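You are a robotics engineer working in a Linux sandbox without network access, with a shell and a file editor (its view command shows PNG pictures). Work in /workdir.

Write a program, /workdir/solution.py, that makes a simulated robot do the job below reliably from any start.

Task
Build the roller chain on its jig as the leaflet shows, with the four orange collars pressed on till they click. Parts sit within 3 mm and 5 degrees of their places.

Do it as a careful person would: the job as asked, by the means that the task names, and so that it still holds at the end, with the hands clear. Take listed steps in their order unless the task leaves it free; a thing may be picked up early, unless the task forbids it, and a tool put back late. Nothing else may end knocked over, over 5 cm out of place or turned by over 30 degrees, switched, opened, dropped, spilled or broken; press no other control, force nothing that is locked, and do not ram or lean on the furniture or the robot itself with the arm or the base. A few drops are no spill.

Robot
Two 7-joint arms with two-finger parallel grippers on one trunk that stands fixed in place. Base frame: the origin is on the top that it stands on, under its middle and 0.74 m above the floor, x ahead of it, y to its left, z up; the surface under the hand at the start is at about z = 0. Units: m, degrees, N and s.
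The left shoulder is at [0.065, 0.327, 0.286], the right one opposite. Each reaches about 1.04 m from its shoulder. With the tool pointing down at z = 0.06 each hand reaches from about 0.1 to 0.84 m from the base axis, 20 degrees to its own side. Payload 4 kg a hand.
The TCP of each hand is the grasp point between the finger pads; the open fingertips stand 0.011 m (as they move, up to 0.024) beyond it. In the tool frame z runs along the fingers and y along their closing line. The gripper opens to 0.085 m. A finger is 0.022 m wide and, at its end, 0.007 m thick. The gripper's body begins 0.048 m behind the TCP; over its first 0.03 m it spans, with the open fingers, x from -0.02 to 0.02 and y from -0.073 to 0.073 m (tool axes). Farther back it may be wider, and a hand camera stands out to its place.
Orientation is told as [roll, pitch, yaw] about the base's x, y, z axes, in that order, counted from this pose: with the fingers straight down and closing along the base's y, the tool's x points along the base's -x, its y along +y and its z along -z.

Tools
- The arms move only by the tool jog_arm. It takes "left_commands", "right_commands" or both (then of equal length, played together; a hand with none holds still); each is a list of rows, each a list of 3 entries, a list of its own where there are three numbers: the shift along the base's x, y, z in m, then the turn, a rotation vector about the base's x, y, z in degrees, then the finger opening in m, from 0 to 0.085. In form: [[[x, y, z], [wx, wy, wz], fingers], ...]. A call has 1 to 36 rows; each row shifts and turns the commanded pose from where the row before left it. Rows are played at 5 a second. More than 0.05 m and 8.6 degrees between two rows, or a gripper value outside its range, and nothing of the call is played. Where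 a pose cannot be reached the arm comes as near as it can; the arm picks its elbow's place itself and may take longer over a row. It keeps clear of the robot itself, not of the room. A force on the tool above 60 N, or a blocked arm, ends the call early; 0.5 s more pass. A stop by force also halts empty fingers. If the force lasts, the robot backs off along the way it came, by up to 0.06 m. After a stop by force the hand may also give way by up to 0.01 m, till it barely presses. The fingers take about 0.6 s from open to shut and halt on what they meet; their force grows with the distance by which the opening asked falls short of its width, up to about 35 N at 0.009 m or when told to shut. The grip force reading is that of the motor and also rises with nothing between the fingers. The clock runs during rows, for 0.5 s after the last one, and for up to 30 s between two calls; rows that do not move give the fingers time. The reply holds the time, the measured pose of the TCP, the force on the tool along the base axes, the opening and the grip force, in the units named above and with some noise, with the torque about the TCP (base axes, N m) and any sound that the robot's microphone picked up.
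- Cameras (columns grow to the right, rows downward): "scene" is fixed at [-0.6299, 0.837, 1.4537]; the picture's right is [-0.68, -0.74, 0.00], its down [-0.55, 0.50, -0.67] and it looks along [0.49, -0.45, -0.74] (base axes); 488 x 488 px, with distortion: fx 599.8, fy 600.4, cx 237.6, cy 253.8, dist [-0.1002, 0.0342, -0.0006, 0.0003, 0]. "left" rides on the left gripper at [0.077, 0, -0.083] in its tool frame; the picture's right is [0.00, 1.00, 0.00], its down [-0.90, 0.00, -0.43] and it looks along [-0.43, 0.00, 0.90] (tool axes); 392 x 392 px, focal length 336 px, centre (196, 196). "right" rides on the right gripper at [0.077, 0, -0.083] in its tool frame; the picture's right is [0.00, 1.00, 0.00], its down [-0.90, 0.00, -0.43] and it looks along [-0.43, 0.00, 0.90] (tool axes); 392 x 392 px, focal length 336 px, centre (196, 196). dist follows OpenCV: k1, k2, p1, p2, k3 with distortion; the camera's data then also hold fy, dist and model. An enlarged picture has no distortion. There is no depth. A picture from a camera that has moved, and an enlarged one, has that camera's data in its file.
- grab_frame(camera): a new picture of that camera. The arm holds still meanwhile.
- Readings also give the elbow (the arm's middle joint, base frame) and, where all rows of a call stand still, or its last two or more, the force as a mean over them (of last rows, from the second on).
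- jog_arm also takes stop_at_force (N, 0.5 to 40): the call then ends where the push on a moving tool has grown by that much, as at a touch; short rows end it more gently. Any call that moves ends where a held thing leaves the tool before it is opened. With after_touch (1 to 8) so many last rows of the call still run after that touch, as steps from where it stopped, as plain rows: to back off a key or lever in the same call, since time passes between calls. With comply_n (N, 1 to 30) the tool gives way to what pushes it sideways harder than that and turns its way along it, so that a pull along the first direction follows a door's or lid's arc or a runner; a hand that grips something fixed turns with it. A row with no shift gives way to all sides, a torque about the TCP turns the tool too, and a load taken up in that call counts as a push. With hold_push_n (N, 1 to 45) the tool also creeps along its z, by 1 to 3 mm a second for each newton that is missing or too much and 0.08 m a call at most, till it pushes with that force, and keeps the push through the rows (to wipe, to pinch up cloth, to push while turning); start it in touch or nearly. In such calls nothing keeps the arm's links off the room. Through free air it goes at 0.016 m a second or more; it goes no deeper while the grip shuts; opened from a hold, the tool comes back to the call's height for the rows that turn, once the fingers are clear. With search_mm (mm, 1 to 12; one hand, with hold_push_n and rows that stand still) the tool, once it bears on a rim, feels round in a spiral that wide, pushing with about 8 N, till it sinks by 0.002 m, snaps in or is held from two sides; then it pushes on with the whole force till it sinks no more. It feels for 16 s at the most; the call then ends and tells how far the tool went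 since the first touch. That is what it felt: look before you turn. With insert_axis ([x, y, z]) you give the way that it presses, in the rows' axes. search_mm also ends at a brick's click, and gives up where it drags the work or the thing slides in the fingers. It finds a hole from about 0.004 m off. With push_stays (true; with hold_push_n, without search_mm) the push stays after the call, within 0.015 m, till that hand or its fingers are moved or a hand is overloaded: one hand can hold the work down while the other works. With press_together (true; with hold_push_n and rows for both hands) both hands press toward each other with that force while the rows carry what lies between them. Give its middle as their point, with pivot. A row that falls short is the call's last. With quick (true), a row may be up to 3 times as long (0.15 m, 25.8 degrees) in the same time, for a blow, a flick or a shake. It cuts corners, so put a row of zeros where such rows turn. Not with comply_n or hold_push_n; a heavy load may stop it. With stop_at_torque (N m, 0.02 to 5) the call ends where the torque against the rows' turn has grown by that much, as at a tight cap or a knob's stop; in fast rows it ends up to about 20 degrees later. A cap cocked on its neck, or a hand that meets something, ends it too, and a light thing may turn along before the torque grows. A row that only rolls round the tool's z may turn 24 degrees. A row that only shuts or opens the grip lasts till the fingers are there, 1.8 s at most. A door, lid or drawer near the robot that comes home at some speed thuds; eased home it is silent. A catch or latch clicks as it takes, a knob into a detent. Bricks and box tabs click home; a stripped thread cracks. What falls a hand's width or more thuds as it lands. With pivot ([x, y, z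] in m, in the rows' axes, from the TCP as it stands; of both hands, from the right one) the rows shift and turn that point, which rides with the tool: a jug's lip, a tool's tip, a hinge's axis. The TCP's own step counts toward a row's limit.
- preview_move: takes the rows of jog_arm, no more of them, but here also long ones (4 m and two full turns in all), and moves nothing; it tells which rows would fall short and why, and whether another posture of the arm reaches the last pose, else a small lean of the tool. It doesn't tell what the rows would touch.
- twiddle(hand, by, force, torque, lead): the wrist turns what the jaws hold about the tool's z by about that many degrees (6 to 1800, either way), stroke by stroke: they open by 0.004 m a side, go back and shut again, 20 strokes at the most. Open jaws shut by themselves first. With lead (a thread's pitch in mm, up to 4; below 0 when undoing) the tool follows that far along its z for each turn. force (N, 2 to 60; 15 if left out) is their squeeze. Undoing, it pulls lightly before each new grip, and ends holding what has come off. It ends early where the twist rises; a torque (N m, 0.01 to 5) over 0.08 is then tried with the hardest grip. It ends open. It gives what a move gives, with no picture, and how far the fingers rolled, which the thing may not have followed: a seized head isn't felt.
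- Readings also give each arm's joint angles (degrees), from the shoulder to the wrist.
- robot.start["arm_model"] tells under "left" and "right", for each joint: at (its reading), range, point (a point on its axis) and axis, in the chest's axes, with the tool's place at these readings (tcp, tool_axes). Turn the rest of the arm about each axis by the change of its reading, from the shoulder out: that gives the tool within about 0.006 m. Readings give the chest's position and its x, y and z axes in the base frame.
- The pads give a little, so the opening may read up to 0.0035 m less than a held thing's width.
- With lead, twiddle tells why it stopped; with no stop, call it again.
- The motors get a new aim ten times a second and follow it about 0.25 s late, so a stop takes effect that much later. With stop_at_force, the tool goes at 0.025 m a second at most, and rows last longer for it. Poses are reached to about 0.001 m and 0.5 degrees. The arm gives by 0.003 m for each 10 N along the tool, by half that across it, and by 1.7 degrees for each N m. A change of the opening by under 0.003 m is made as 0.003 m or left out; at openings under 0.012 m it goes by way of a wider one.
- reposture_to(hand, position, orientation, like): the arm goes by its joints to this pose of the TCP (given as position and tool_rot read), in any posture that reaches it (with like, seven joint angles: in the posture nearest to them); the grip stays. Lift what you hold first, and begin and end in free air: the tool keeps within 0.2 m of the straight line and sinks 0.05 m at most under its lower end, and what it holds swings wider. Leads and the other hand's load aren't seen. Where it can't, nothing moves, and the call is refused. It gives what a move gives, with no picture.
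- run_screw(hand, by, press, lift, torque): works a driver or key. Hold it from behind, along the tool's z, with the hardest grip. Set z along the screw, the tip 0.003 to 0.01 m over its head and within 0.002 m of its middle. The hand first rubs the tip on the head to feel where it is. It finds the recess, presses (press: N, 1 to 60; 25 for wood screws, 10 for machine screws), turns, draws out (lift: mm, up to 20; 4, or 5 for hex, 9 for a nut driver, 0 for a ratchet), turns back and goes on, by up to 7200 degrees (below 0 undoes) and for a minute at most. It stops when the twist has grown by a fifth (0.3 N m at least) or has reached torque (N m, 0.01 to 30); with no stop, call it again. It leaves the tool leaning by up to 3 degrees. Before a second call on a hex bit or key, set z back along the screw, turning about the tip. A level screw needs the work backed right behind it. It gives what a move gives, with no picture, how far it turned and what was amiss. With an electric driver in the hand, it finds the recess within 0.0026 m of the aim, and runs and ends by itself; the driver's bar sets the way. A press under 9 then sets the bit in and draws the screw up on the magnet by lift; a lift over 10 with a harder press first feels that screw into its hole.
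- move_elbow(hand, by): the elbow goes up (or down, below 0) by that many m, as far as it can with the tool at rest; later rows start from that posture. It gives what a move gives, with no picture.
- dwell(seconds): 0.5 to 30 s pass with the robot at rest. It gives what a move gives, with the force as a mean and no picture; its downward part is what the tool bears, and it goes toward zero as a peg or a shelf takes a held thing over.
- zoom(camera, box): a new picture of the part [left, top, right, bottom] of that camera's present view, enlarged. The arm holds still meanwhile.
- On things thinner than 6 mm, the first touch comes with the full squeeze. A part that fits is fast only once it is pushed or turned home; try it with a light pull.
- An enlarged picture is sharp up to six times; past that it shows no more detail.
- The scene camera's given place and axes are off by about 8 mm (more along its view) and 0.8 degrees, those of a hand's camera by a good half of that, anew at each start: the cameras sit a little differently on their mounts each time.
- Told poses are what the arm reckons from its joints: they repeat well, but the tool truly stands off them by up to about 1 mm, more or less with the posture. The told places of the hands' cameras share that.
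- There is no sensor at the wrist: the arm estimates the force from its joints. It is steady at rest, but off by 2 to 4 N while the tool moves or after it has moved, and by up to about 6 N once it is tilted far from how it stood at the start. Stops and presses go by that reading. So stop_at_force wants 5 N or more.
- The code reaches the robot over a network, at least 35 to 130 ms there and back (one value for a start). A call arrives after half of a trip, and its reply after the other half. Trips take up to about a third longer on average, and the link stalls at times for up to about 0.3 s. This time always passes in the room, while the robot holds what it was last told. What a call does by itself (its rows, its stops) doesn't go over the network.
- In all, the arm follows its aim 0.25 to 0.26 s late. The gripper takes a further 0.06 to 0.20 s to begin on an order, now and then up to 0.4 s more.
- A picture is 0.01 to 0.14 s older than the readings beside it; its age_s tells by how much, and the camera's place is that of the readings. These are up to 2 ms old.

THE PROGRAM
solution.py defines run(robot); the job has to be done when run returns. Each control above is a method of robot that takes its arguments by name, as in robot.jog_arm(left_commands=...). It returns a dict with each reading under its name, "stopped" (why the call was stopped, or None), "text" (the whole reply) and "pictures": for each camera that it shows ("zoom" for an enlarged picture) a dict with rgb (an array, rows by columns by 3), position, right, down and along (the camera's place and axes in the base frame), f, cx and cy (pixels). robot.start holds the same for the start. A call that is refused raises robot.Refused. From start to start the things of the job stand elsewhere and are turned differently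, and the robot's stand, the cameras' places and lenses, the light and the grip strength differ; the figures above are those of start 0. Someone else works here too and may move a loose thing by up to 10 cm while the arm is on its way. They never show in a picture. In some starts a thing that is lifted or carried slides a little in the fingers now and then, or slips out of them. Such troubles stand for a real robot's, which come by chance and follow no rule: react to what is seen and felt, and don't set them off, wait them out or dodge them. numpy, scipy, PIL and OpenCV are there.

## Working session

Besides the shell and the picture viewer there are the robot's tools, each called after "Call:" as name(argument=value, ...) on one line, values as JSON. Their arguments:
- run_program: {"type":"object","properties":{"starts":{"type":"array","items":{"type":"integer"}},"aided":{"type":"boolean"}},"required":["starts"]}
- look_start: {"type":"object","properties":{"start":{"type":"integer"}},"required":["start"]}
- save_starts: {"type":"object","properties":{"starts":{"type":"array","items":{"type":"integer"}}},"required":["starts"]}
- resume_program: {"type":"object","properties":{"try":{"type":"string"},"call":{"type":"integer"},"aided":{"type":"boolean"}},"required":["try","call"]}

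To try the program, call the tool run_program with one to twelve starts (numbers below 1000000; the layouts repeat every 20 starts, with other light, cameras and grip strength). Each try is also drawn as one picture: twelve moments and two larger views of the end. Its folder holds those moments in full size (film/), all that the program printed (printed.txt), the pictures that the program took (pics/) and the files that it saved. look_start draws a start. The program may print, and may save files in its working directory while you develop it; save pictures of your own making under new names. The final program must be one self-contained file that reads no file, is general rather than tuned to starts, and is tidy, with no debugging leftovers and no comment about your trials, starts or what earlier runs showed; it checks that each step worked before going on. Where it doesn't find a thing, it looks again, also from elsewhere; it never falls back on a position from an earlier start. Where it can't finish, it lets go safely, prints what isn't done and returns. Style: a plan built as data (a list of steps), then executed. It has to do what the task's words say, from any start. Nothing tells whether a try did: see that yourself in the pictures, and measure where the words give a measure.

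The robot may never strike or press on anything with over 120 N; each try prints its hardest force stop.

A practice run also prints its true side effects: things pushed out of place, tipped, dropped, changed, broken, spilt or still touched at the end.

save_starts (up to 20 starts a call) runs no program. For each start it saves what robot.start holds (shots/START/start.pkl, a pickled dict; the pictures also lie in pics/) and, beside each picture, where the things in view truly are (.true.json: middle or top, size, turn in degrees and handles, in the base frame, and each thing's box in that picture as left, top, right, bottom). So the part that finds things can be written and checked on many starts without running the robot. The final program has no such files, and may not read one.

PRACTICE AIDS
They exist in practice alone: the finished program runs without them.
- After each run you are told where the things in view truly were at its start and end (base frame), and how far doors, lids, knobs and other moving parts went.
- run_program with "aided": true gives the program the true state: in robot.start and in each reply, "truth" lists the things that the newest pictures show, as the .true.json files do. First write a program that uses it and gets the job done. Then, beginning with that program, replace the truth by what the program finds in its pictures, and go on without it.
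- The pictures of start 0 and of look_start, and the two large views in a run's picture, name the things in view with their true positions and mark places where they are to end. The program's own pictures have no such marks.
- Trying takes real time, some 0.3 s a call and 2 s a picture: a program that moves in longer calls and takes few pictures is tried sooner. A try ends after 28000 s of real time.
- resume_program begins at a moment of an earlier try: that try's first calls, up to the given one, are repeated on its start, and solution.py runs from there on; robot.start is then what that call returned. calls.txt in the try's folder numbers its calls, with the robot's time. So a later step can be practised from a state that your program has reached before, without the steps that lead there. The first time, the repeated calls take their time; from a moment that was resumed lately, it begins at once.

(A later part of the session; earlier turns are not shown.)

```bash
cd /workdir && cat src/d_vision.py
```

```text
# ---------------------------------------------------------------- vision

Fit = namedtuple('Fit', 'pose score count')


FOCAL, PIXELS = 336.1, 392
CAMERA_ON_TOOL = Pose((0.077, 0, -0.083), turn('y', -25.5) @ turn('z', 90))


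class Sight:
    """What a hand camera at some place can see past its own fingers."""

    def __init__(self, tool, mount, opening, focal=FOCAL, centre=(PIXELS / 2, PIXELS / 2)):
        self.tool, self.fingers = tool, fingers(tool, opening + 2.4 * MM)
        self.focal, self.centre = focal, np.array(centre) - 0.5
        self.set_mount(mount)

    def set_mount(self, mount):
        """Places the camera: the mount is how it sits off its nominal place on the tool."""
        self.camera = self.tool * CAMERA_ON_TOOL * mount

    def project(self, points):
        local = self.camera.inverse()(points)
        depth = np.maximum(local[..., 2], 1e-3)
        return self.centre + self.focal * local[..., :2] / depth[..., None], depth

    def ray(self, pixels):
        flat = (np.asarray(pixels, float) - self.centre) / self.focal
        return np.concatenate([flat, np.ones_like(flat[..., :1])], axis=-1) @ self.camera.R.T

    def at_height(self, pixels, z):
        ray = self.ray(pixels)
        return self.camera.t + ray * ((z - self.camera.t[2]) / np.minimum(ray[..., 2:], -1e-3))

    def clear(self, points, others=(), margin=3):
        """Which points are in the picture and hidden neither by the fingers nor by the other bodies."""
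        pixels, depth = self.project(points)
        clear = (depth > 0.02) & (pixels.min(1) > margin) & (pixels.max(1) < PIXELS - 1 - margin)
        for body, grow in [(self.fingers, 1.2 * MM)] + [(other, -0.1 * MM) for other in others]:
            back = body.pose.inverse()
            clear[clear] = ~body.shape.hides(back(points[clear]), back(self.camera.t), grow)
        return clear

    def outline(self, body, others=()):
        """The body's visible edge points: places, pixels, unit normals in the picture, depths."""
        points, tangents = body.shape.edges(body.pose.inverse()(self.camera.t))
        points, tangents = body.pose(points), tangents @ body.pose.R.T
        keep = self.clear(points, [body, *others])
        points, tangents = points[keep], tangents[keep]
        pixels, depth = self.project(points)
        along = unit(self.project(points + 1e-4 * tangents)[0] - pixels)
        return points, pixels, np.c_[-along[:, 1], along[:, 0]], depth


class View(Sight):
    """A hand camera's picture."""

    def __init__(self, picture, mount, tcp, opening):
        axes = np.column_stack([picture['right'], picture['down'], picture['along']])
        tool = Pose(tcp, Rotation.from_matrix(axes).as_matrix() @ CAMERA_ON_TOOL.R.T)
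        super().__init__(tool, mount, opening, picture['f'], (picture['cx'], picture['cy']))
        rgb = np.asarray(picture['rgb'], np.float32)
        self.rgb = cv2.GaussianBlur(rgb, (0, 0), 0.8)
        self.smooth = cv2.GaussianBlur(20 * np.sqrt(rgb + 12), (0, 0), 0.8)
        self.fields = {}

    def colours(self, points):
        """Red, green and blue where the points show."""
        return self.sample(self.rgb, self.project(points)[0]).T

    def sample(self, image, pixels):
        flat = pixels.reshape(len(pixels), -1, 2).astype(np.float32)
        values = cv2.remap(image, flat[..., 0], flat[..., 1], cv2.INTER_LINEAR, borderMode=cv2.BORDER_REPLICATE)
        return values.reshape(*pixels.shape[:-1], -1)

    def edge_offsets(self, pixels, normals, width):
        """For each point, the offset in pixels to the likeliest edge along its normal, and that edge's weight."""
        reach = math.ceil(width) + 2
        steps = np.arange(-reach, reach + 1.0)
        tangents = np.c_[normals[:, 1], -normals[:, 0]]
        line = pixels[:, None] + steps[:, None] * normals[:, None]
        profile = sum(self.sample(self.smooth, line + k * tangents[:, None]) for k in (-1.5, 0, 1.5)) / 3
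        slope = np.linalg.norm(profile[:, 2:] - profile[:, :-2], axis=2) / 2
        before, here, after = slope[:, :-2], slope[:, 1:-1], slope[:, 2:]
        steps = steps[2:-2]
        merit = np.sqrt(here) * ((here >= before) & (here > after)) * np.exp(-(steps / width) ** 2)
        rows, best = np.arange(len(pixels)), merit.argmax(1)
        a, b, c = before[rows, best], here[rows, best], after[rows, best]
        offsets = steps[best] + (0.5 * (a - c) / np.minimum(a - 2 * b + c, -1e-6)).clip(-0.5, 0.5)
        return offsets, (merit.max(1) > 0) * b ** 2 / (b ** 2 + 4.0 ** 2)

    def field(self, shrink):
        """Edge directions as doubled angles, of length up to 1, in the picture shrunk by a whole factor."""
        if shrink not in self.fields:
            side = PIXELS // shrink
            small = cv2.resize(self.smooth[:side * shrink, :side * shrink], (side, side), interpolation=cv2.INTER_AREA)
            dx, dy = (cv2.Sobel(small, cv2.CV_32F, *order, scale=1 / 8) for order in ((1, 0), (0, 1)))
            xx, yy, xy = (dx * dx).sum(2), (dy * dy).sum(2), (dx * dy).sum(2)
            field = np.dstack([xx - yy, 2 * xy]) / (xx + yy + 5.0 ** 2)[..., None]
            self.fields[shrink] = cv2.GaussianBlur(field, (0, 0), 0.6)
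        return self.fields[shrink]


def doubled(normals):
    return np.c_[normals[:, 0] ** 2 - normals[:, 1] ** 2, 2 * normals[:, 0] * normals[:, 1]]


def balance(normals):
    """Weights, 1 on average, with which the edges of each direction count about the same in all."""
    weights = 1 / (0.1 + ((normals @ (normals.T @ normals / len(normals))) * normals).sum(1))
    return weights / weights.mean()


def sweep(view, shape, poses, reach, others=(), slide=UP, least=0.1):
    """Tries the poses at all shifts up to reach, square to slide; returns the peaks (merit, pose), best first."""
    found = []
    for pose in poses:
        points, pixels, normals, depth = view.outline(Body(shape, pose), others)
        if len(points) < 12:
            continue
        scale = view.focal / depth.mean()
        shrink = max(1, round(scale * shape.spacing / 2))
        span = math.ceil(reach * scale / shrink)
        cells = np.round((pixels + 0.5) / shrink - 0.5).astype(int)
        low, high = cells.min(0), cells.max(0) + 1
        template = np.zeros((*(high - low)[::-1], 2), np.float32)
        np.add.at(template, tuple((cells - low).T[::-1]), doubled(normals) * balance(normals)[:, None] / (len(points) + 8))
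        field = np.pad(view.field(shrink), ((span, span + 2), (span, span + 2), (0, 0)))
        merit = cv2.matchTemplate(field[low[1]:high[1] + 2 * span, low[0]:high[0] + 2 * span], template, cv2.TM_CCORR)
        window = np.ones((2 * round(8 * MM * scale / shrink) + 1,) * 2, np.uint8)
        v, u = np.nonzero((merit > least) & (merit >= cv2.dilate(merit, window)))
        middle = points.mean(0)
        rays = view.ray(view.project(middle)[0] + shrink * np.c_[u - span, v - span])
        moved = view.camera.t + rays * ((middle - view.camera.t) @ slide / (rays @ slide))[:, None]
        found += [(value, pose.shifted(place - middle)) for value, place in zip(merit[v, u], moved)]
    return sorted(found, key=lambda item: -item[0])


def edge_equations(view, body, others, width):
    """One equation for each edge point: place, its pull per m of shift, offset in m, weight and agreement."""
    points, pixels, normals, depth = view.outline(body, others)
    if len(points) == 0:
        return points, points, depth, depth, depth
    scale = view.focal / depth
    window = max(1.8, width * scale.mean())
    offsets, strength = view.edge_offsets(pixels, normals, window)
    slant = (normals * (pixels - view.centre)).sum(1) / view.focal
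    pull = np.c_[normals, -slant] @ view.camera.R.T
    weight = strength / (1 + (offsets / (0.45 * window)) ** 2) ** 2
    aligned = (view.sample(view.field(1), pixels + offsets[:, None] * normals) * doubled(normals)).sum(1) > 0.05
    agreement = balance(normals) * strength * aligned / (1 + (offsets / np.maximum(1.0, 0.28 * MM * scale)) ** 4)
    return points, pull, offsets / scale, weight, agreement


def twist_rows(points, pull, origin, axes):
    return np.c_[pull @ axes, np.cross(points - origin, pull) @ axes]


def spread(shift, angle):
    """How far a pose is expected to be off: three shifts in mm and three turns in degrees."""
    return np.r_[np.array(shift) * MM, np.radians(angle)]


EDGE_NOISE = 0.25 * MM
WIDTHS = (1.5 * MM, 1.0 * MM, 0.7 * MM, 0.5 * MM, 0.35 * MM, 0.35 * MM)
STANDING = spread((10, 10, 0.4), (0.1, 0.1, 10))
SPOTTED = spread((10, 10, 2), (0.1, 0.1, 10))
GLIMPSED = spread((10, 10, 3), (4, 4, 10))
FALLEN = spread((10, 10, 10), (6, 6, 10))
IN_HAND = spread((2.5, 0.7, 5), (1, 5, 1))


def refine(views, shape, pose, sigma=STANDING, others=(), axes=np.eye(3), widths=WIDTHS):
    """Fits a shape's edges to the pictures' edges; the score is the share of them that was found."""
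    total, agreement = np.zeros(6), []
    for width in widths:
        parts = [edge_equations(view, Body(shape, pose), others, width) for view in views]
        points, pull, offset, weight, agreement = (np.concatenate(part) for part in zip(*parts))
        rows = twist_rows(points, pull, pose.t, axes)
        weighted = rows.T * weight / EDGE_NOISE ** 2
        step = np.linalg.solve(weighted @ rows + np.diag(sigma ** -2), weighted @ offset - total / sigma ** 2)
        total += step
        pose = pose.nudged(step, axes)
    return Fit(pose, sum(agreement) / (len(agreement) + 5), len(agreement))



def shows(view, marks, others=()):
    """Whether, for each mark, most of the spots that are in sight have its colour."""
    seen = [(colour, spots[view.clear(spots, others)]) for colour, spots in marks]
    return all(len(spots) > 1 and colour(*view.colours(spots)).mean() >= 0.5 for colour, spots in seen)


def set_down(view, part, height):
    """The part as it fits the view best with its lowest point at a known height."""
    rise = height - height_range(part)[0]
    middle = view.at_height(view.project(part.middle)[0], part.middle[2] + rise)
    return Part(part.kind, refine([view], part.shape, part.pose.shifted(middle - part.middle), STANDING).pose)


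def on_tray(view, part):
    """Whether the wood of a tray shows round the part."""
    skin = part.pose(part.shape.skin)
    ground = (skin + 0.008 * unit((skin - part.middle) * (1, 1, 0))) * (1, 1, 0) + TRAY_TOP * UP
    ground = ground[view.clear(ground, [part])]
    return len(ground) > 0 and is_wood(*view.colours(ground)).mean() > 0.4


def scan(view, models, others=(), sigma=SPOTTED, least=0.58):
    """The parts that a picture shows, as (score, part), best first. The models are one stance at its yaws."""
    tile, kind = PIXELS // 4, models[0].kind
    colour, spots = models[0].marks[0]
    wanted = colour(*view.rgb.transpose(2, 0, 1))
    peaks = []
    for u, v in itertools.product(range(0, PIXELS, tile), repeat=2):
        rows, columns = np.nonzero(wanted[v:v + tile, u:u + tile])
        places = view.at_height(np.c_[columns + u, rows + v][::1 + len(rows) // 200], spots[:, 2].mean())
        places = places[view.clear(places, others)] * (1, 1, 0)
        if len(places) >= 8:
            low, high = places.min(0), places.max(0)
            poses = [model.pose.shifted((low + high) / 2) for model in models]
            peaks += sweep(view, kind.shape, poses, (high - low).max() / 2 + 0.012, least=least / 2)
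    found, tried = [], []
    for _, pose in sorted(peaks, key=lambda item: -item[0]):
        part = Part(kind, pose)
        if sum(apart(part.middle, place) < 0.016 for place in tried) < 4 and shows(view, part.marks[:1], others):
            tried.append(part.middle)
            fit = refine([view], kind.shape, pose, sigma, others)
            part = Part(kind, fit.pose)
            if fit.score > least and fit.count > 0.25 * len(kind.shape.points) and shows(view, part.marks, others):
                found.append((fit.score, part))
                tried += [part.middle] * 2
    return sorted(found, key=lambda item: -item[0])


def locate(views, shape, poses, reach, sigma, others=(), axes=np.eye(3)):
    """The best fit that begins near one of the poses, of which the first is the likeliest."""
    def merit(fit):
        shift, twist = difference(poses[0], fit.pose)
        surprise = np.linalg.norm(np.r_[shift @ axes, np.radians(twist) @ axes] / sigma)
        return fit.score - 0.02 * min(surprise, 3)

    peaks = sweep(views[-1], shape, poses, reach, others, axes[:, 2])
    fits = [refine(views, shape, pose, sigma, others, axes) for pose in poses[:1] + [pose for _, pose in peaks[:5]]]
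    fits += [refine(views, shape, max(fits, key=merit).pose, sigma, others, axes)]
    return max(fits, key=merit)


def identify(view, glimpse, floors, known):
    """The part near a glimpsed one, however it lies and on whichever floor, with its score."""
    kind, pixel = glimpse.kind, view.project(glimpse.middle)[0]
    rocks = [turn('x', a) @ turn('y', b) for a, b in itertools.product((0, -8, 8, -16, 16), repeat=2)]

    def merit(fit):
        part = Part(kind, fit.pose)
        plausible = (height_range(part)[0] > -5 * MM and view.clear(part.pose(part.shape.skin)).mean() > 0.8
                     and not any(clash(part, other) for other in known))
        return fit.score * (plausible and shows(view, part.marks, known))

    fits = []
    for tilt in {0, *kind.tilts}:
        rough = []
        for floor in floors:
            models = stances(kind, tilt, floor)
            place = view.at_height(pixel, models[0].middle[2]) * (1, 1, 0)
            peaks = sweep(view, kind.shape, [model.pose.shifted(place) for model in models], 0.025)
            rough += [refine([view], kind.shape, pose, FALLEN, known) for _, pose in peaks[:8]]
        for fit in sorted(rough, key=lambda fit: -merit(fit) - fit.score)[:2]:
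            for _ in range(2):
                fits.append(fit)
                poses = [Part(kind, fit.pose).turned(R).pose for R in rocks]
                fit = locate([view], kind.shape, poses, 0.005, FALLEN, known)
            fits.append(fit)
    best = max(fits, key=merit, default=Fit(glimpse.pose, 0, 0))
    return merit(best), Part(kind, best.pose)


def locate_held(view, part):
    """Where a part is that may have slid and tipped between the fingers."""
    def search(pose, reach, pitches, slides):
        point = Pose(pose(part.kind.grip_height * UP), view.tool.R)
        poses = [point * Pose(z * MM * UP, turn('y', pitch)) * point.inverse() * pose
                 for pitch in sorted(pitches, key=abs) for z in sorted(slides, key=abs)]
        return locate([view], part.shape, poses, reach, IN_HAND, axes=view.tool.R)

    near = 0.008, range(-8, 9, 2), range(-3, 13, 3)
    nearer = 0.004, range(-5, 6), np.arange(-4.5, 5, 1.5)
    far = 0.02, range(-48, 49, 3), range(-12, 21, 4)
    best = Fit(part.pose, 0, 0)
    for extent in (near, nearer, far, nearer):
        fit = search(best.pose if extent is nearer else part.pose, *extent)
        best = max(best, fit, key=lambda fit: fit.score)
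        if best.score > 0.7:
            break
    return best


def find_stand(views):
    """The leaflet on its stand, as two bodies, from the corners of the paper that the views show on the table."""
    x, y = np.mgrid[0.1:0.8:0.005, -0.6:0.9:0.005]
    grid = np.c_[x.ravel(), y.ravel(), np.zeros(x.size)]
    paper, table = np.zeros((2, len(grid)), bool)
    for view in views:
        seen = view.clear(grid)
        colours = view.colours(grid[seen])
        paper[seen] |= is_paper(*colours)
        table[seen] |= is_table(*colours)
    mask = (paper & ~table).reshape(x.shape).astype(np.uint8)
    mask = cv2.morphologyEx(mask, cv2.MORPH_CLOSE, np.ones((3, 3), np.uint8))
    mask = cv2.morphologyEx(mask, cv2.MORPH_OPEN, np.ones((3, 3), np.uint8))
    count, labels = cv2.connectedComponents(mask)
    best, stand = 0.08, []
    for label in range(1, count):
        cells = grid[labels.ravel() == label]
        left, right = (cells[np.argmax(side * cells[:, 1] - cells[:, 0])] for side in (1, -1))
        if len(cells) > 200 and abs(apart(left, right) - STAND_WIDTH) < best:
            best = abs(apart(left, right) - STAND_WIDTH)
            foot = Pose((left + right) / 2, turn('z', heading(left - right) - 90))
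            stand = [Body(STAND_FACE, foot * Pose(R=turn('y', -STAND_SLANT))), Body(STAND_BACK, foot)]
    return stand


def jig_parts(pose):
    """The posts and spikes of a jig whose middle stands on the table at that pose."""
    return {name: Part(kind, pose * Pose((along * MM, 0, JIG_TOP))) for name, (kind, along) in FIXTURES.items()}


def find_jig(views):
    """The jig, as the pair of posts that has the right distance and the bar beneath it; None if there is none."""
    posts = [(fit, view) for view in views for fit in scan(view, POST)]
    best, jig = 0.0, None
    for (a, view_a), (b, view_b) in itertools.combinations(posts, 2):
        if abs(apart(a.pose.t, b.pose.t) - 0.25) < 0.02:
            pose = Pose((a.pose.t + b.pose.t) / 2 * (1, 1, 0), turn('z', heading(a.pose.t - b.pose.t)))
            line = pose(np.array([[x, 0, 18] for x in range(-150, 151, 10)]) * MM)
            steel = np.concatenate([is_steel(*view.colours(line[view.clear(line)])) for view in (view_a, view_b)])
            merit = (a.score + b.score) * steel.mean() ** 2
            if steel.mean() > 0.5 and merit > best:
                best, jig = merit, pose
    return jig


def calibrate(views, jig):
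    """The camera's mount and the jig's pose, from views of the jig that were taken with the nominal mount."""
    heights = [jig.shifted(z * MM * UP) for z in (0, -5, 5, -10, 10)]
    loose = spread((10, 10, 10), (0.1, 0.1, 3))
    seen = [locate([view], JIG_PEGS, heights, 0.025, loose).pose for view in views]
    sigma = np.r_[spread((20, 20, 0.3), (0.01, 0.01, 3)), spread((8, 8, 8), (0.6, 0.6, 0.6))]
    mount, total = Pose(), np.zeros(12)
    for width in (0.5 * MM,) * 2 + WIDTHS:
        normal, target, scores = np.diag(sigma ** -2), -total / sigma ** 2, []
        for view, apparent in zip(views, seen):
            points, pull, offset, weight, agreement = edge_equations(view, Body(JIG_PEGS, apparent), (), width)
            offset = offset + (pull * (points - (jig * apparent.inverse())(points))).sum(1)
            rows = np.c_[twist_rows(points, pull, jig.t, np.eye(3)),
                         -twist_rows(points, pull, view.camera.t, view.tool.R @ CAMERA_ON_TOOL.R)]
            weighted = rows.T * weight / EDGE_NOISE ** 2
            normal, target = normal + weighted @ rows, target + weighted @ offset
            scores.append(sum(agreement) / (len(agreement) + 5))
        step = np.linalg.solve(normal, target)
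        total += step
        jig, mount = jig.nudged(step[:6], np.eye(3)), mount.nudged(step[6:], np.eye(3))
        for view in views:
            view.set_mount(mount)
        seen = [jig] * len(views)
    return mount, jig, scores
```

```bash
cd /workdir && cat src/e_arm.py src/f_job.py src/g_plan.py
```

```text
# ---------------------------------------------------------------- arms

SHOULDERS = {'left': np.array([0.06, 0.33, 0.286]), 'right': np.array([0.06, -0.33, 0.286])}
OUTWARD = {'left': 1, 'right': -1}
UPPER_ARM, FOREARM, HAND = 0.4208, 0.3144, 0.3095
NEAREST, FARTHEST = 0.252, 0.715
FINGERS_DOWN = np.diag([-1.0, 1.0, -1.0])
WIDE_OPEN = 0.085
HAND_POINTS = np.array([[0, 0.06, -0.06], [0, -0.06, -0.06], [0.085, 0, -0.085], [0, 0, -0.15], [0, 0, -HAND]])


class Aim(namedtuple('Aim', 'position yaw lean roll', defaults=(0.0, 0.0))):
    """A tool pose. The lean is about the closing line; if it is positive the camera is on the high side."""

    @classmethod
    def of(cls, pose):
        turned = pose.R @ FINGERS_DOWN
        return cls(pose.t, pose.yaw + 180, -math.degrees(math.asin(turned[2, 0])), heading(turned[2, :0:-1]))

    @property
    def pose(self):
        return Pose(self.position, turn('z', self.yaw) @ turn('y', self.lean) @ turn('x', self.roll) @ FINGERS_DOWN)

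    def shifted(self, by):
        return self._replace(position=self.position + by)

    def raised(self, by):
        return self.shifted(by * UP)

    def at_height(self, z):
        return self.raised(z - self.position[2])


def wrist_offset(side, pose):
    return pose.t - HAND * pose.R[:, 2] - SHOULDERS[side]


def joint_angles(side, pose):
    """The posture with the elbow straight up that reaches a tool pose."""
    wrist = wrist_offset(side, pose)
    span = np.linalg.norm(wrist)

    def corner(a, b, across):
        return math.degrees(math.acos(max(-1, min(1, (a * a + b * b - across * across) / (2 * a * b)))))

    elbow = 180 - corner(UPPER_ARM, FOREARM, span)
    shoulder = 90 - math.degrees(math.asin(wrist[2] / span)) - corner(UPPER_ARM, span, FOREARM)
    rest = (turn('z', heading(wrist)) @ turn('y', shoulder + elbow)).T @ pose.R @ turn('z', 180)
    sign = OUTWARD[side]
    return [-sign * heading(wrist), shoulder, 0.0, elbow, sign * heading(rest[:, 2]),
            Pose(R=rest).tilt, sign * heading((-rest[2, 0], rest[2, 1]))]


def strain(side, aim):
    """How awkward a pose is for an arm, in the same measure as degrees of lean; infinite if out of reach."""
    pose = aim.pose
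    wrist = wrist_offset(side, pose)
    span = np.linalg.norm(wrist)
    if not NEAREST <= span <= FARTHEST:
        return math.inf
    joints = joint_angles(side, pose)
    points, own = pose(HAND_POINTS), SHOULDERS[side]
    over_mast = own + wrist * max(0, min(1, -own[1] / (wrist[1] or 1e-9)))
    margins = [(min(apart(p, own) for p in points) - 0.072) / 0.03,
               (min(apart(p, own * (1, -1, 1)) for p in points) - 0.16) / 0.04,
               (min(apart(p, (0, 0)) for p in [*points, over_mast]) - 0.10) / 0.04,
               (span - NEAREST) / 0.025, (FARTHEST - span) / 0.05, (108 - abs(joints[0])) / 10,
               (joints[5] - 12) / 15, (114 - joints[5]) / 10, (160 - abs(joints[6])) / 35]
    return math.inf if min(margins) < 0 else 8 * sum(max(0, 1 - margin) ** 2 for margin in margins)


class Arm:
    """One arm with its gripper and camera. Both arms share the newest readings."""

    def __init__(self, robot, readings, side):
        self.robot, self.readings, self.side = robot, readings, side
        self.grip = WIDE_OPEN
        self.mount = Pose()
        self.aim, self.trust = self.measured, 1

    def read(self, name):
        return self.readings[f'{self.side}_{name}']

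    @property
    def measured(self):
        roll, lean, yaw = self.read('tool_rot')
        return Aim(np.array(self.read('position')), yaw, lean, roll)

    def miss(self, aim):
        """How far the tool is from an aim; a degree counts as a millimetre."""
        shift, twist = difference(self.measured.pose, aim.pose)
        return max(np.linalg.norm(shift), np.linalg.norm(twist) * MM)

    def unwound(self, aim, last_joint=None):
        """The same pose, with a yaw that counts whole turns the way the last joint does."""
        if last_joint is None:
            last_joint = joint_angles(self.side, aim.pose)[6]
        rough = heading(wrist_offset(self.side, aim.pose)) - 180 - OUTWARD[self.side] * last_joint
        return aim._replace(yaw=rough + wrap(aim.yaw - rough))

    def path(self, goals, step, swing=7.5):
        """Aims through the goals, bent round the zone that is too near the shoulder and the last joint's stop."""
        aims = [self.unwound(self.aim, self.read('joint angles')[6])]
        for goal in goals:
            start, goal = aims[-1], self.unwound(goal)
            distance = np.linalg.norm(goal.position - start.position)
            count = max(1, math.ceil(max(distance / step, math.dist(start[1:], goal[1:]) / swing) - 1e-6))
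            for share in np.arange(1, count) / count:
                aim = Aim(*(a + share * (b - a) for a, b in zip(start, goal)))
                if apart(start.position, goal.position) > 0.02 or abs(goal.yaw - start.yaw) > 20:
                    wrist = wrist_offset(self.side, aim.pose)
                    lacking = math.sqrt(max(0, NEAREST ** 2 - wrist[2] ** 2)) - math.hypot(*wrist[:2])
                    aim = aim.shifted(max(0, lacking) * level(heading(wrist)))
                    aim = aim._replace(yaw=np.clip(aim.yaw, heading(wrist) - 355, heading(wrist) - 5))
                aims.append(aim)
            aims.append(goal)
        return aims[1:]

    def rows(self, aims, rest=0):
        rows, last = [], self.aim.pose
        for aim in aims:
            shift, twist = difference(last, aim.pose)
            parts = 1 + int(max(np.linalg.norm(shift) / 0.048, np.linalg.norm(twist) / 8.4))
            rows += [[(shift / parts).tolist(), (twist / parts).tolist(), self.grip]] * parts
            last = aim.pose
        return rows + [[[0, 0, 0], [0, 0, 0], self.grip]] * rest

    def note(self, reply):
        self.readings.update((key, value) for key, value in reply.items() if key != 'pictures')
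        return reply

    def follow(self, aims, rest=3, **options):
        """Plays the aims and rests for so many rows; returns the reply of the call that ended the move."""
        rows = self.rows(aims, rest)
        for first in range(0, len(rows), 36):
            reply = self.note(self.robot.jog_arm(**{f'{self.side}_commands': rows[first:first + 36]}, **options))
            if reply['stopped']:
                self.aim, self.trust = self.measured, 1
                return reply
        self.aim = aims[-1] if aims else self.aim
        return reply

    def go(self, *goals, step=0.03, within=2.5 * MM):
        """Moves freely through the goals and makes sure that the tool has come to the last.

        Rows add up on the robot's own commanded pose, which is not told; each arrival refines what it is taken to be.
        """
        for _ in range(3):
            reply = self.follow(self.path(goals, step))
            if reply['stopped']:
                raise Trouble(f'the {self.side} arm was stopped: {reply["stopped"]}')
            goals, miss = goals[-1:], self.miss(goals[-1])
            self.trust = min(self.trust + 1, 5) if miss < 2 * MM else 1
            twist = np.concatenate(difference(self.aim.pose, self.measured.pose)) * np.repeat((1, math.radians(1)), 3)
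            self.aim = Aim.of(self.aim.pose.nudged(twist / self.trust, np.eye(3)))
            if miss < within:
                return
            log('   miss', mm(miss), self.measured, goals[-1])  #dev
        raise Trouble(f'the {self.side} arm does not reach its place')

    def reposture(self, aim):
        self.note(self.robot.reposture_to(hand=self.side, position=aim.position.tolist(),
                                          orientation=[aim.roll, aim.lean, wrap(aim.yaw)],
                                          like=joint_angles(self.side, aim.pose)))
        self.aim, self.trust = self.measured, 1

        self.grip = float(opening)
        return self.follow([], rest=3)

    def sight(self, aim):
        return Sight(aim.pose, self.mount, self.read('opening'))

    def picture(self, left=0, top=0, side=PIXELS):
        """A new view of a square part of what the camera sees."""
        if side == PIXELS:
            picture = self.robot.grab_frame(camera=self.side)['pictures'][self.side]
        else:
            picture = self.robot.zoom(camera=self.side, box=[left, top, left + side, top + side])['pictures']['zoom']
        return View(picture, self.mount, self.read('position'), self.read('opening'))

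    def look_at(self, bodies, margin):
        """A new view, enlarged to hold the bodies with a margin round them."""
        sight = self.sight(self.measured)
        pixels, depth = sight.project(np.vstack([body.pose(body.shape.skin) for body in bodies]))
        border = FOCAL * margin / depth[:, None].clip(0.03)
        low, high = (pixels - border).min(0).clip(0, PIXELS), (pixels + border).max(0).clip(0, PIXELS)
        side = int(np.clip((high - low).max(), 72, PIXELS))
        return self.picture(*(int(v) for v in np.clip((low + high - side) / 2, 0, PIXELS - side)), side)

    def quarters(self):
        """Four enlarged, overlapping views that cover all that the camera sees."""
        return [self.picture(left, top, 232) for left in (0, PIXELS - 232) for top in (0, PIXELS - 232)]


# ---------------------------------------------------------------- the bench

HIGH = 0.34
PARKS = {side: Aim(np.array([0.33, sign * 0.58, HIGH]), -120 if sign > 0 else -210) for side, sign in OUTWARD.items()}
SURVEYS = [[('right', 0.33, 0.0), ('right', 0.33, -0.3), ('left', 0.33, 0.3), ('left', 0.33, 0.6)],
           [('right', 0.25, 0.1), ('right', 0.25, -0.15), ('right', 0.25, -0.45), ('right', 0.48, -0.4),
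            ('right', 0.48, -0.1), ('left', 0.25, 0.45), ('left', 0.22, 0.7), ('left', 0.48, 0.55),
            ('left', 0.48, 0.25)]]


class Bench:
    """The two arms and what is known of the things round them."""

    def __init__(self, robot):
        readings = dict(robot.start)
        self.arms = {side: Arm(robot, readings, side) for side in SHOULDERS}
        self.arm = None
        self.jig = None
        self.stand = []
        self.loose = []
        self.built = {}
        self.held = None

    @property
    def fixed(self):
        """The stand, the jig and all that is on the jig."""
        return [*self.stand, *([Body(JIG_BAR, self.jig)] if self.jig else []), *self.built.values()]

    def use(self, side):
        """Makes an arm the working one; the other goes out of its way."""
        if self.arm and self.arm.side != side:
            self.travel(PARKS[self.arm.side])
        self.arm = self.arms[side]

    @property
    def ceiling(self):
        """The height above which the hand and its load pass over all parts."""
        if not self.stand:
            return HIGH - 0.03
        return max([0.066] + [height_range(part)[1] for part in self.built.values()]) + 0.018

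    def load(self, tool):
        """The held part, if any, as it is with the tool at that pose."""
        return [Part(self.held.kind, tool * self.held.pose)] if self.held else []

    def carried(self, aim):
        return [hand(aim.pose, self.arm.read('opening')), *self.load(aim.pose)]

    def above(self, aim, z):
        """The aim, raised as far as it takes for the hand and its load to be above that height."""
        return aim.raised(max(0, z - min(height_range(body)[0] for body in self.carried(aim))))

    def travel(self, goal):
        """Takes the working hand to a goal, over the parts and round the stand."""
        arm = self.arm

        def room(aims):
            return min(clearance(body, self.stand) for aim in aims for body in self.carried(aim))

        start, end = self.above(arm.aim, self.ceiling), self.above(goal, self.ceiling)
        routes = [[start, end]]
        for lane in (0.30, 0.26, 0.22):
            ways = [aim.shifted((min(0, lane - aim.position[0]), 0, 0)) for aim in (start, end)]
            routes += [[start, ways[0], end], [start, ways[1], end], [start, *ways, end]]
        routes.append([self.above(arm.aim, HIGH - 0.03), self.above(goal, HIGH - 0.03)])
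        wanted = min(0.025, room([start, end]) - 0.002)
        route = next((route for route in routes if room(arm.path(route, 0.03)) >= wanted), routes[-1])
        if route is not routes[0]: log('   route', next(k for k, r in enumerate(routes) if r is route), mm(wanted))  #dev
        arm.go(*route, goal, step=0.03 if self.held else 0.045, within=3 * MM)

    def vantage(self, aim, parts):
        """A place near the aim from which the camera has the parts in full sight."""
        aim = self.above(aim, self.ceiling)
        shifts = [turn('z', aim.yaw) @ (x, y, z) for z in (0, 0.03)
                  for x, y in ((0, 0), (0.03, 0), (-0.03, 0), (0.06, 0), (0, 0.055), (0, -0.055))]
        aims = [aim] + [option for option in map(aim.shifted, shifts[1:]) if strain(self.arm.side, option) < 12
                        and clearance(self.carried(option)[0], self.stand) > 0.015]
        counts = np.array([[len(self.arm.sight(option).outline(part, self.load(option.pose))[0]) for part in parts]
                           for option in aims])
        shares = (counts / counts.max(0).clip(1)).min(1)
        return aims[np.argmax([share - 2 * math.dist(option.position, aim.position) for share, option in zip(shares, aims)])]

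    def overhead(self, x, y, z):
        """The easiest aim at which the working camera looks down on a place from that height."""
        aims = [Aim.of(Aim(np.zeros(3), yaw, lean).pose) for yaw in range(0, 360, 30) for lean in (25.5, 15, 5)]
        aims = [aim.shifted(z * UP + (x, y, 0) - aim.pose(CAMERA_ON_TOOL.t)) for aim in aims]
        return min(aims, key=lambda aim: strain(self.arm.side, aim) - 0.3 * aim.lean + 3 * abs(level(aim.yaw)[0])
                   + 0.005 * abs(wrap(aim.yaw - self.arm.aim.yaw)))

    def survey(self, stops):
        """Enlarged views from high over the stops, each with the side that took it."""
        views = []
        for side, x, y in stops:
            self.use(side)
            self.arm.grip = WIDE_OPEN
            self.travel(self.overhead(x, y, HIGH + 0.115))
            views += [(side, view) for view in self.arm.quarters()]
        return views

    def note_parts(self, views, kinds=PARTS):
        """Brings the list of loose parts up to date with what the views show."""
        found = []
        for view, kind in itertools.product(views, kinds):
            for fit in scan(view, kind, self.stand):
                part = Part(kind, fit.pose)
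                found.append((fit.score, set_down(view, part, max(kind.rests) if on_tray(view, part) else 0)))
        unseen = [part for part in self.loose if part.kind not in kinds
                  or not any(view.clear(part.pose(part.shape.corners), self.stand, 12).all() for view in views)]
        self.loose = []
        for score, part in sorted(found, key=lambda item: -item[0]) + [(0, part) for part in unseen]:
            if not any(overlap(part, other) for other in [*self.loose, *self.built.values()]):
                self.loose.append(part)
                if score and len(views) > 1: log('   found', part.kind.name, mm(part.pose.t), round(part.pose.yaw), round(score, 2), truth_of(part))  #dev

    def calibrate(self, side):
        """Measures how a camera sits on its hand, by looking at the jig's ends from several sides."""
        self.use(side)
        arm, across = self.arm, self.jig.yaw % 180 + 90

        def usable(station, wishes):
            post = Part(POST, self.jig * Pose((math.copysign(0.125, station), 0, JIG_TOP)))
            aims = [Aim(self.jig((station, 0, z)), across + yaw, lean) for yaw, lean, z in wishes]
            return [(aim, station) for aim in aims if strain(side, aim) < 8
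                    and arm.sight(aim).clear(post.pose(post.shape.corners)).all()
                    and clearance(hand(aim.pose, WIDE_OPEN), self.stand) > 0.02]

        turns = [(yaw, 0, 0.105) for yaw in range(0, 360, 60)]
        near = max((0.1, -0.1), key=lambda station: len(usable(station, turns)) - apart(self.jig((station, 0, 0)), SHOULDERS[side]))
        stops = usable(near, turns) + usable(near, [(yaw, -15, 0.1) for yaw in (90, 270, 0)])[:1]
        stops += usable(near, [(yaw, lean, 0.22) for lean in (20, 0) for yaw in (270, 90, 0)])[:1]
        stops.sort(key=lambda stop: arm.unwound(stop[0]).yaw)
        far = [(yaw, lean, 0.105) for lean in (0, 15, -15) for yaw in (270, 90, 0, 315, 45)]
        stops += (usable(-near, far) + usable(-0.6 * near, far))[:2]
        views = []
        for aim, station in stops:
            self.travel(aim)
            fixtures = [part for part in jig_parts(self.jig).values()
                        if apart(part.pose.t, self.jig((math.copysign(0.1, station), 0, 0))) < 0.03]
            views.append(arm.look_at(fixtures, 0.014))
        arm.mount, jig, scores = calibrate(views, self.jig)
        log('mount', side, mm(arm.mount.t), Rotation.from_matrix(arm.mount.R).as_rotvec(degrees=True), 'jig', mm(jig.t), round(jig.yaw, 2), np.round(scores, 2))  #dev
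        if np.median(scores) < 0.5:
            raise Trouble(f'the {side} camera does not show the jig clearly')
        self.jig = jig

    def prepare(self):
        """Finds the stand, the jig and the parts, and calibrates both cameras."""
        for arm in self.arms.values():
            arm.go(arm.aim.at_height(HIGH + 0.03), step=0.045, within=0.02)
        for side, arm in self.arms.items():
            arm.reposture(PARKS[side])
        views = []
        for stops in SURVEYS:
            views += self.survey(stops)
            self.stand, self.jig = (find([view for _, view in views]) for find in (find_stand, find_jig))
            if self.stand and self.jig:
                break
        else:
            raise Trouble("the jig or the leaflet's stand is nowhere to be seen")
        log('jig', mm(self.jig.t), self.jig.yaw, 'stand', mm(self.stand[1].pose.t), self.stand[1].pose.yaw)  #dev
        for side in ('right', 'left'):
            self.calibrate(side)
        for side, view in views:
            view.set_mount(self.arms[side].mount)
        self.stand = find_stand([view for _, view in views]) or self.stand
        self.jig = self.jig.shifted(-self.jig.t[2] * UP)
        self.built = jig_parts(self.jig)
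        self.note_parts([view for _, view in views])


# ---------------------------------------------------------------- the plan

# station: mm along the jig from its middle. height: mm of the part's foot over the table when it is home.
# supports: what it goes onto. push: N with which it is pressed home, or 0 if it slides on freely.
Step = namedtuple('Step', 'name kind station height supports push')

PLAN = [
    Step('pin 1', PIN, -75, 18, ('spike 1',), 0),
    Step('pin 2', PIN, -25, 18, ('spike 2',), 0),
    Step('pin 3', PIN, 25, 18, ('spike 3',), 0),
    Step('pin 4', PIN, 75, 18, ('spike 4',), 0),
    Step('lower plate 1-2', PLATE, -50, 22.5, ('pin 1', 'pin 2'), 0),
    Step('lower plate 3-4', PLATE, 50, 22.5, ('pin 3', 'pin 4'), 0),
    Step('inner link A-1', LINK, -100, 26.7, ('post A', 'pin 1'), 0),
    Step('inner link 2-3', LINK, 0, 26.7, ('pin 2', 'pin 3'), 0),
    Step('inner link 4-B', LINK, 100, 26.7, ('pin 4', 'post B'), 0),
    Step('upper plate 1-2', PLATE, -50, 57.3, ('pin 1', 'pin 2'), 0),
    Step('upper plate 3-4', PLATE, 50, 57.3, ('pin 3', 'pin 4'), 0),
    Step('collar 1', COLLAR, -75, 62.4, ('pin 1',), 32),
    Step('collar 2', COLLAR, -25, 62.4, ('pin 2',), 32),
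    Step('collar 3', COLLAR, 25, 62.4, ('pin 3',), 32),
    Step('collar 4', COLLAR, 75, 62.4, ('pin 4',), 32),
    Step('peg 1', PEG, -75, 48.3, ('collar 1',), 0),
    Step('peg 4', PEG, 75, 48.3, ('collar 4',), 0),
]
```

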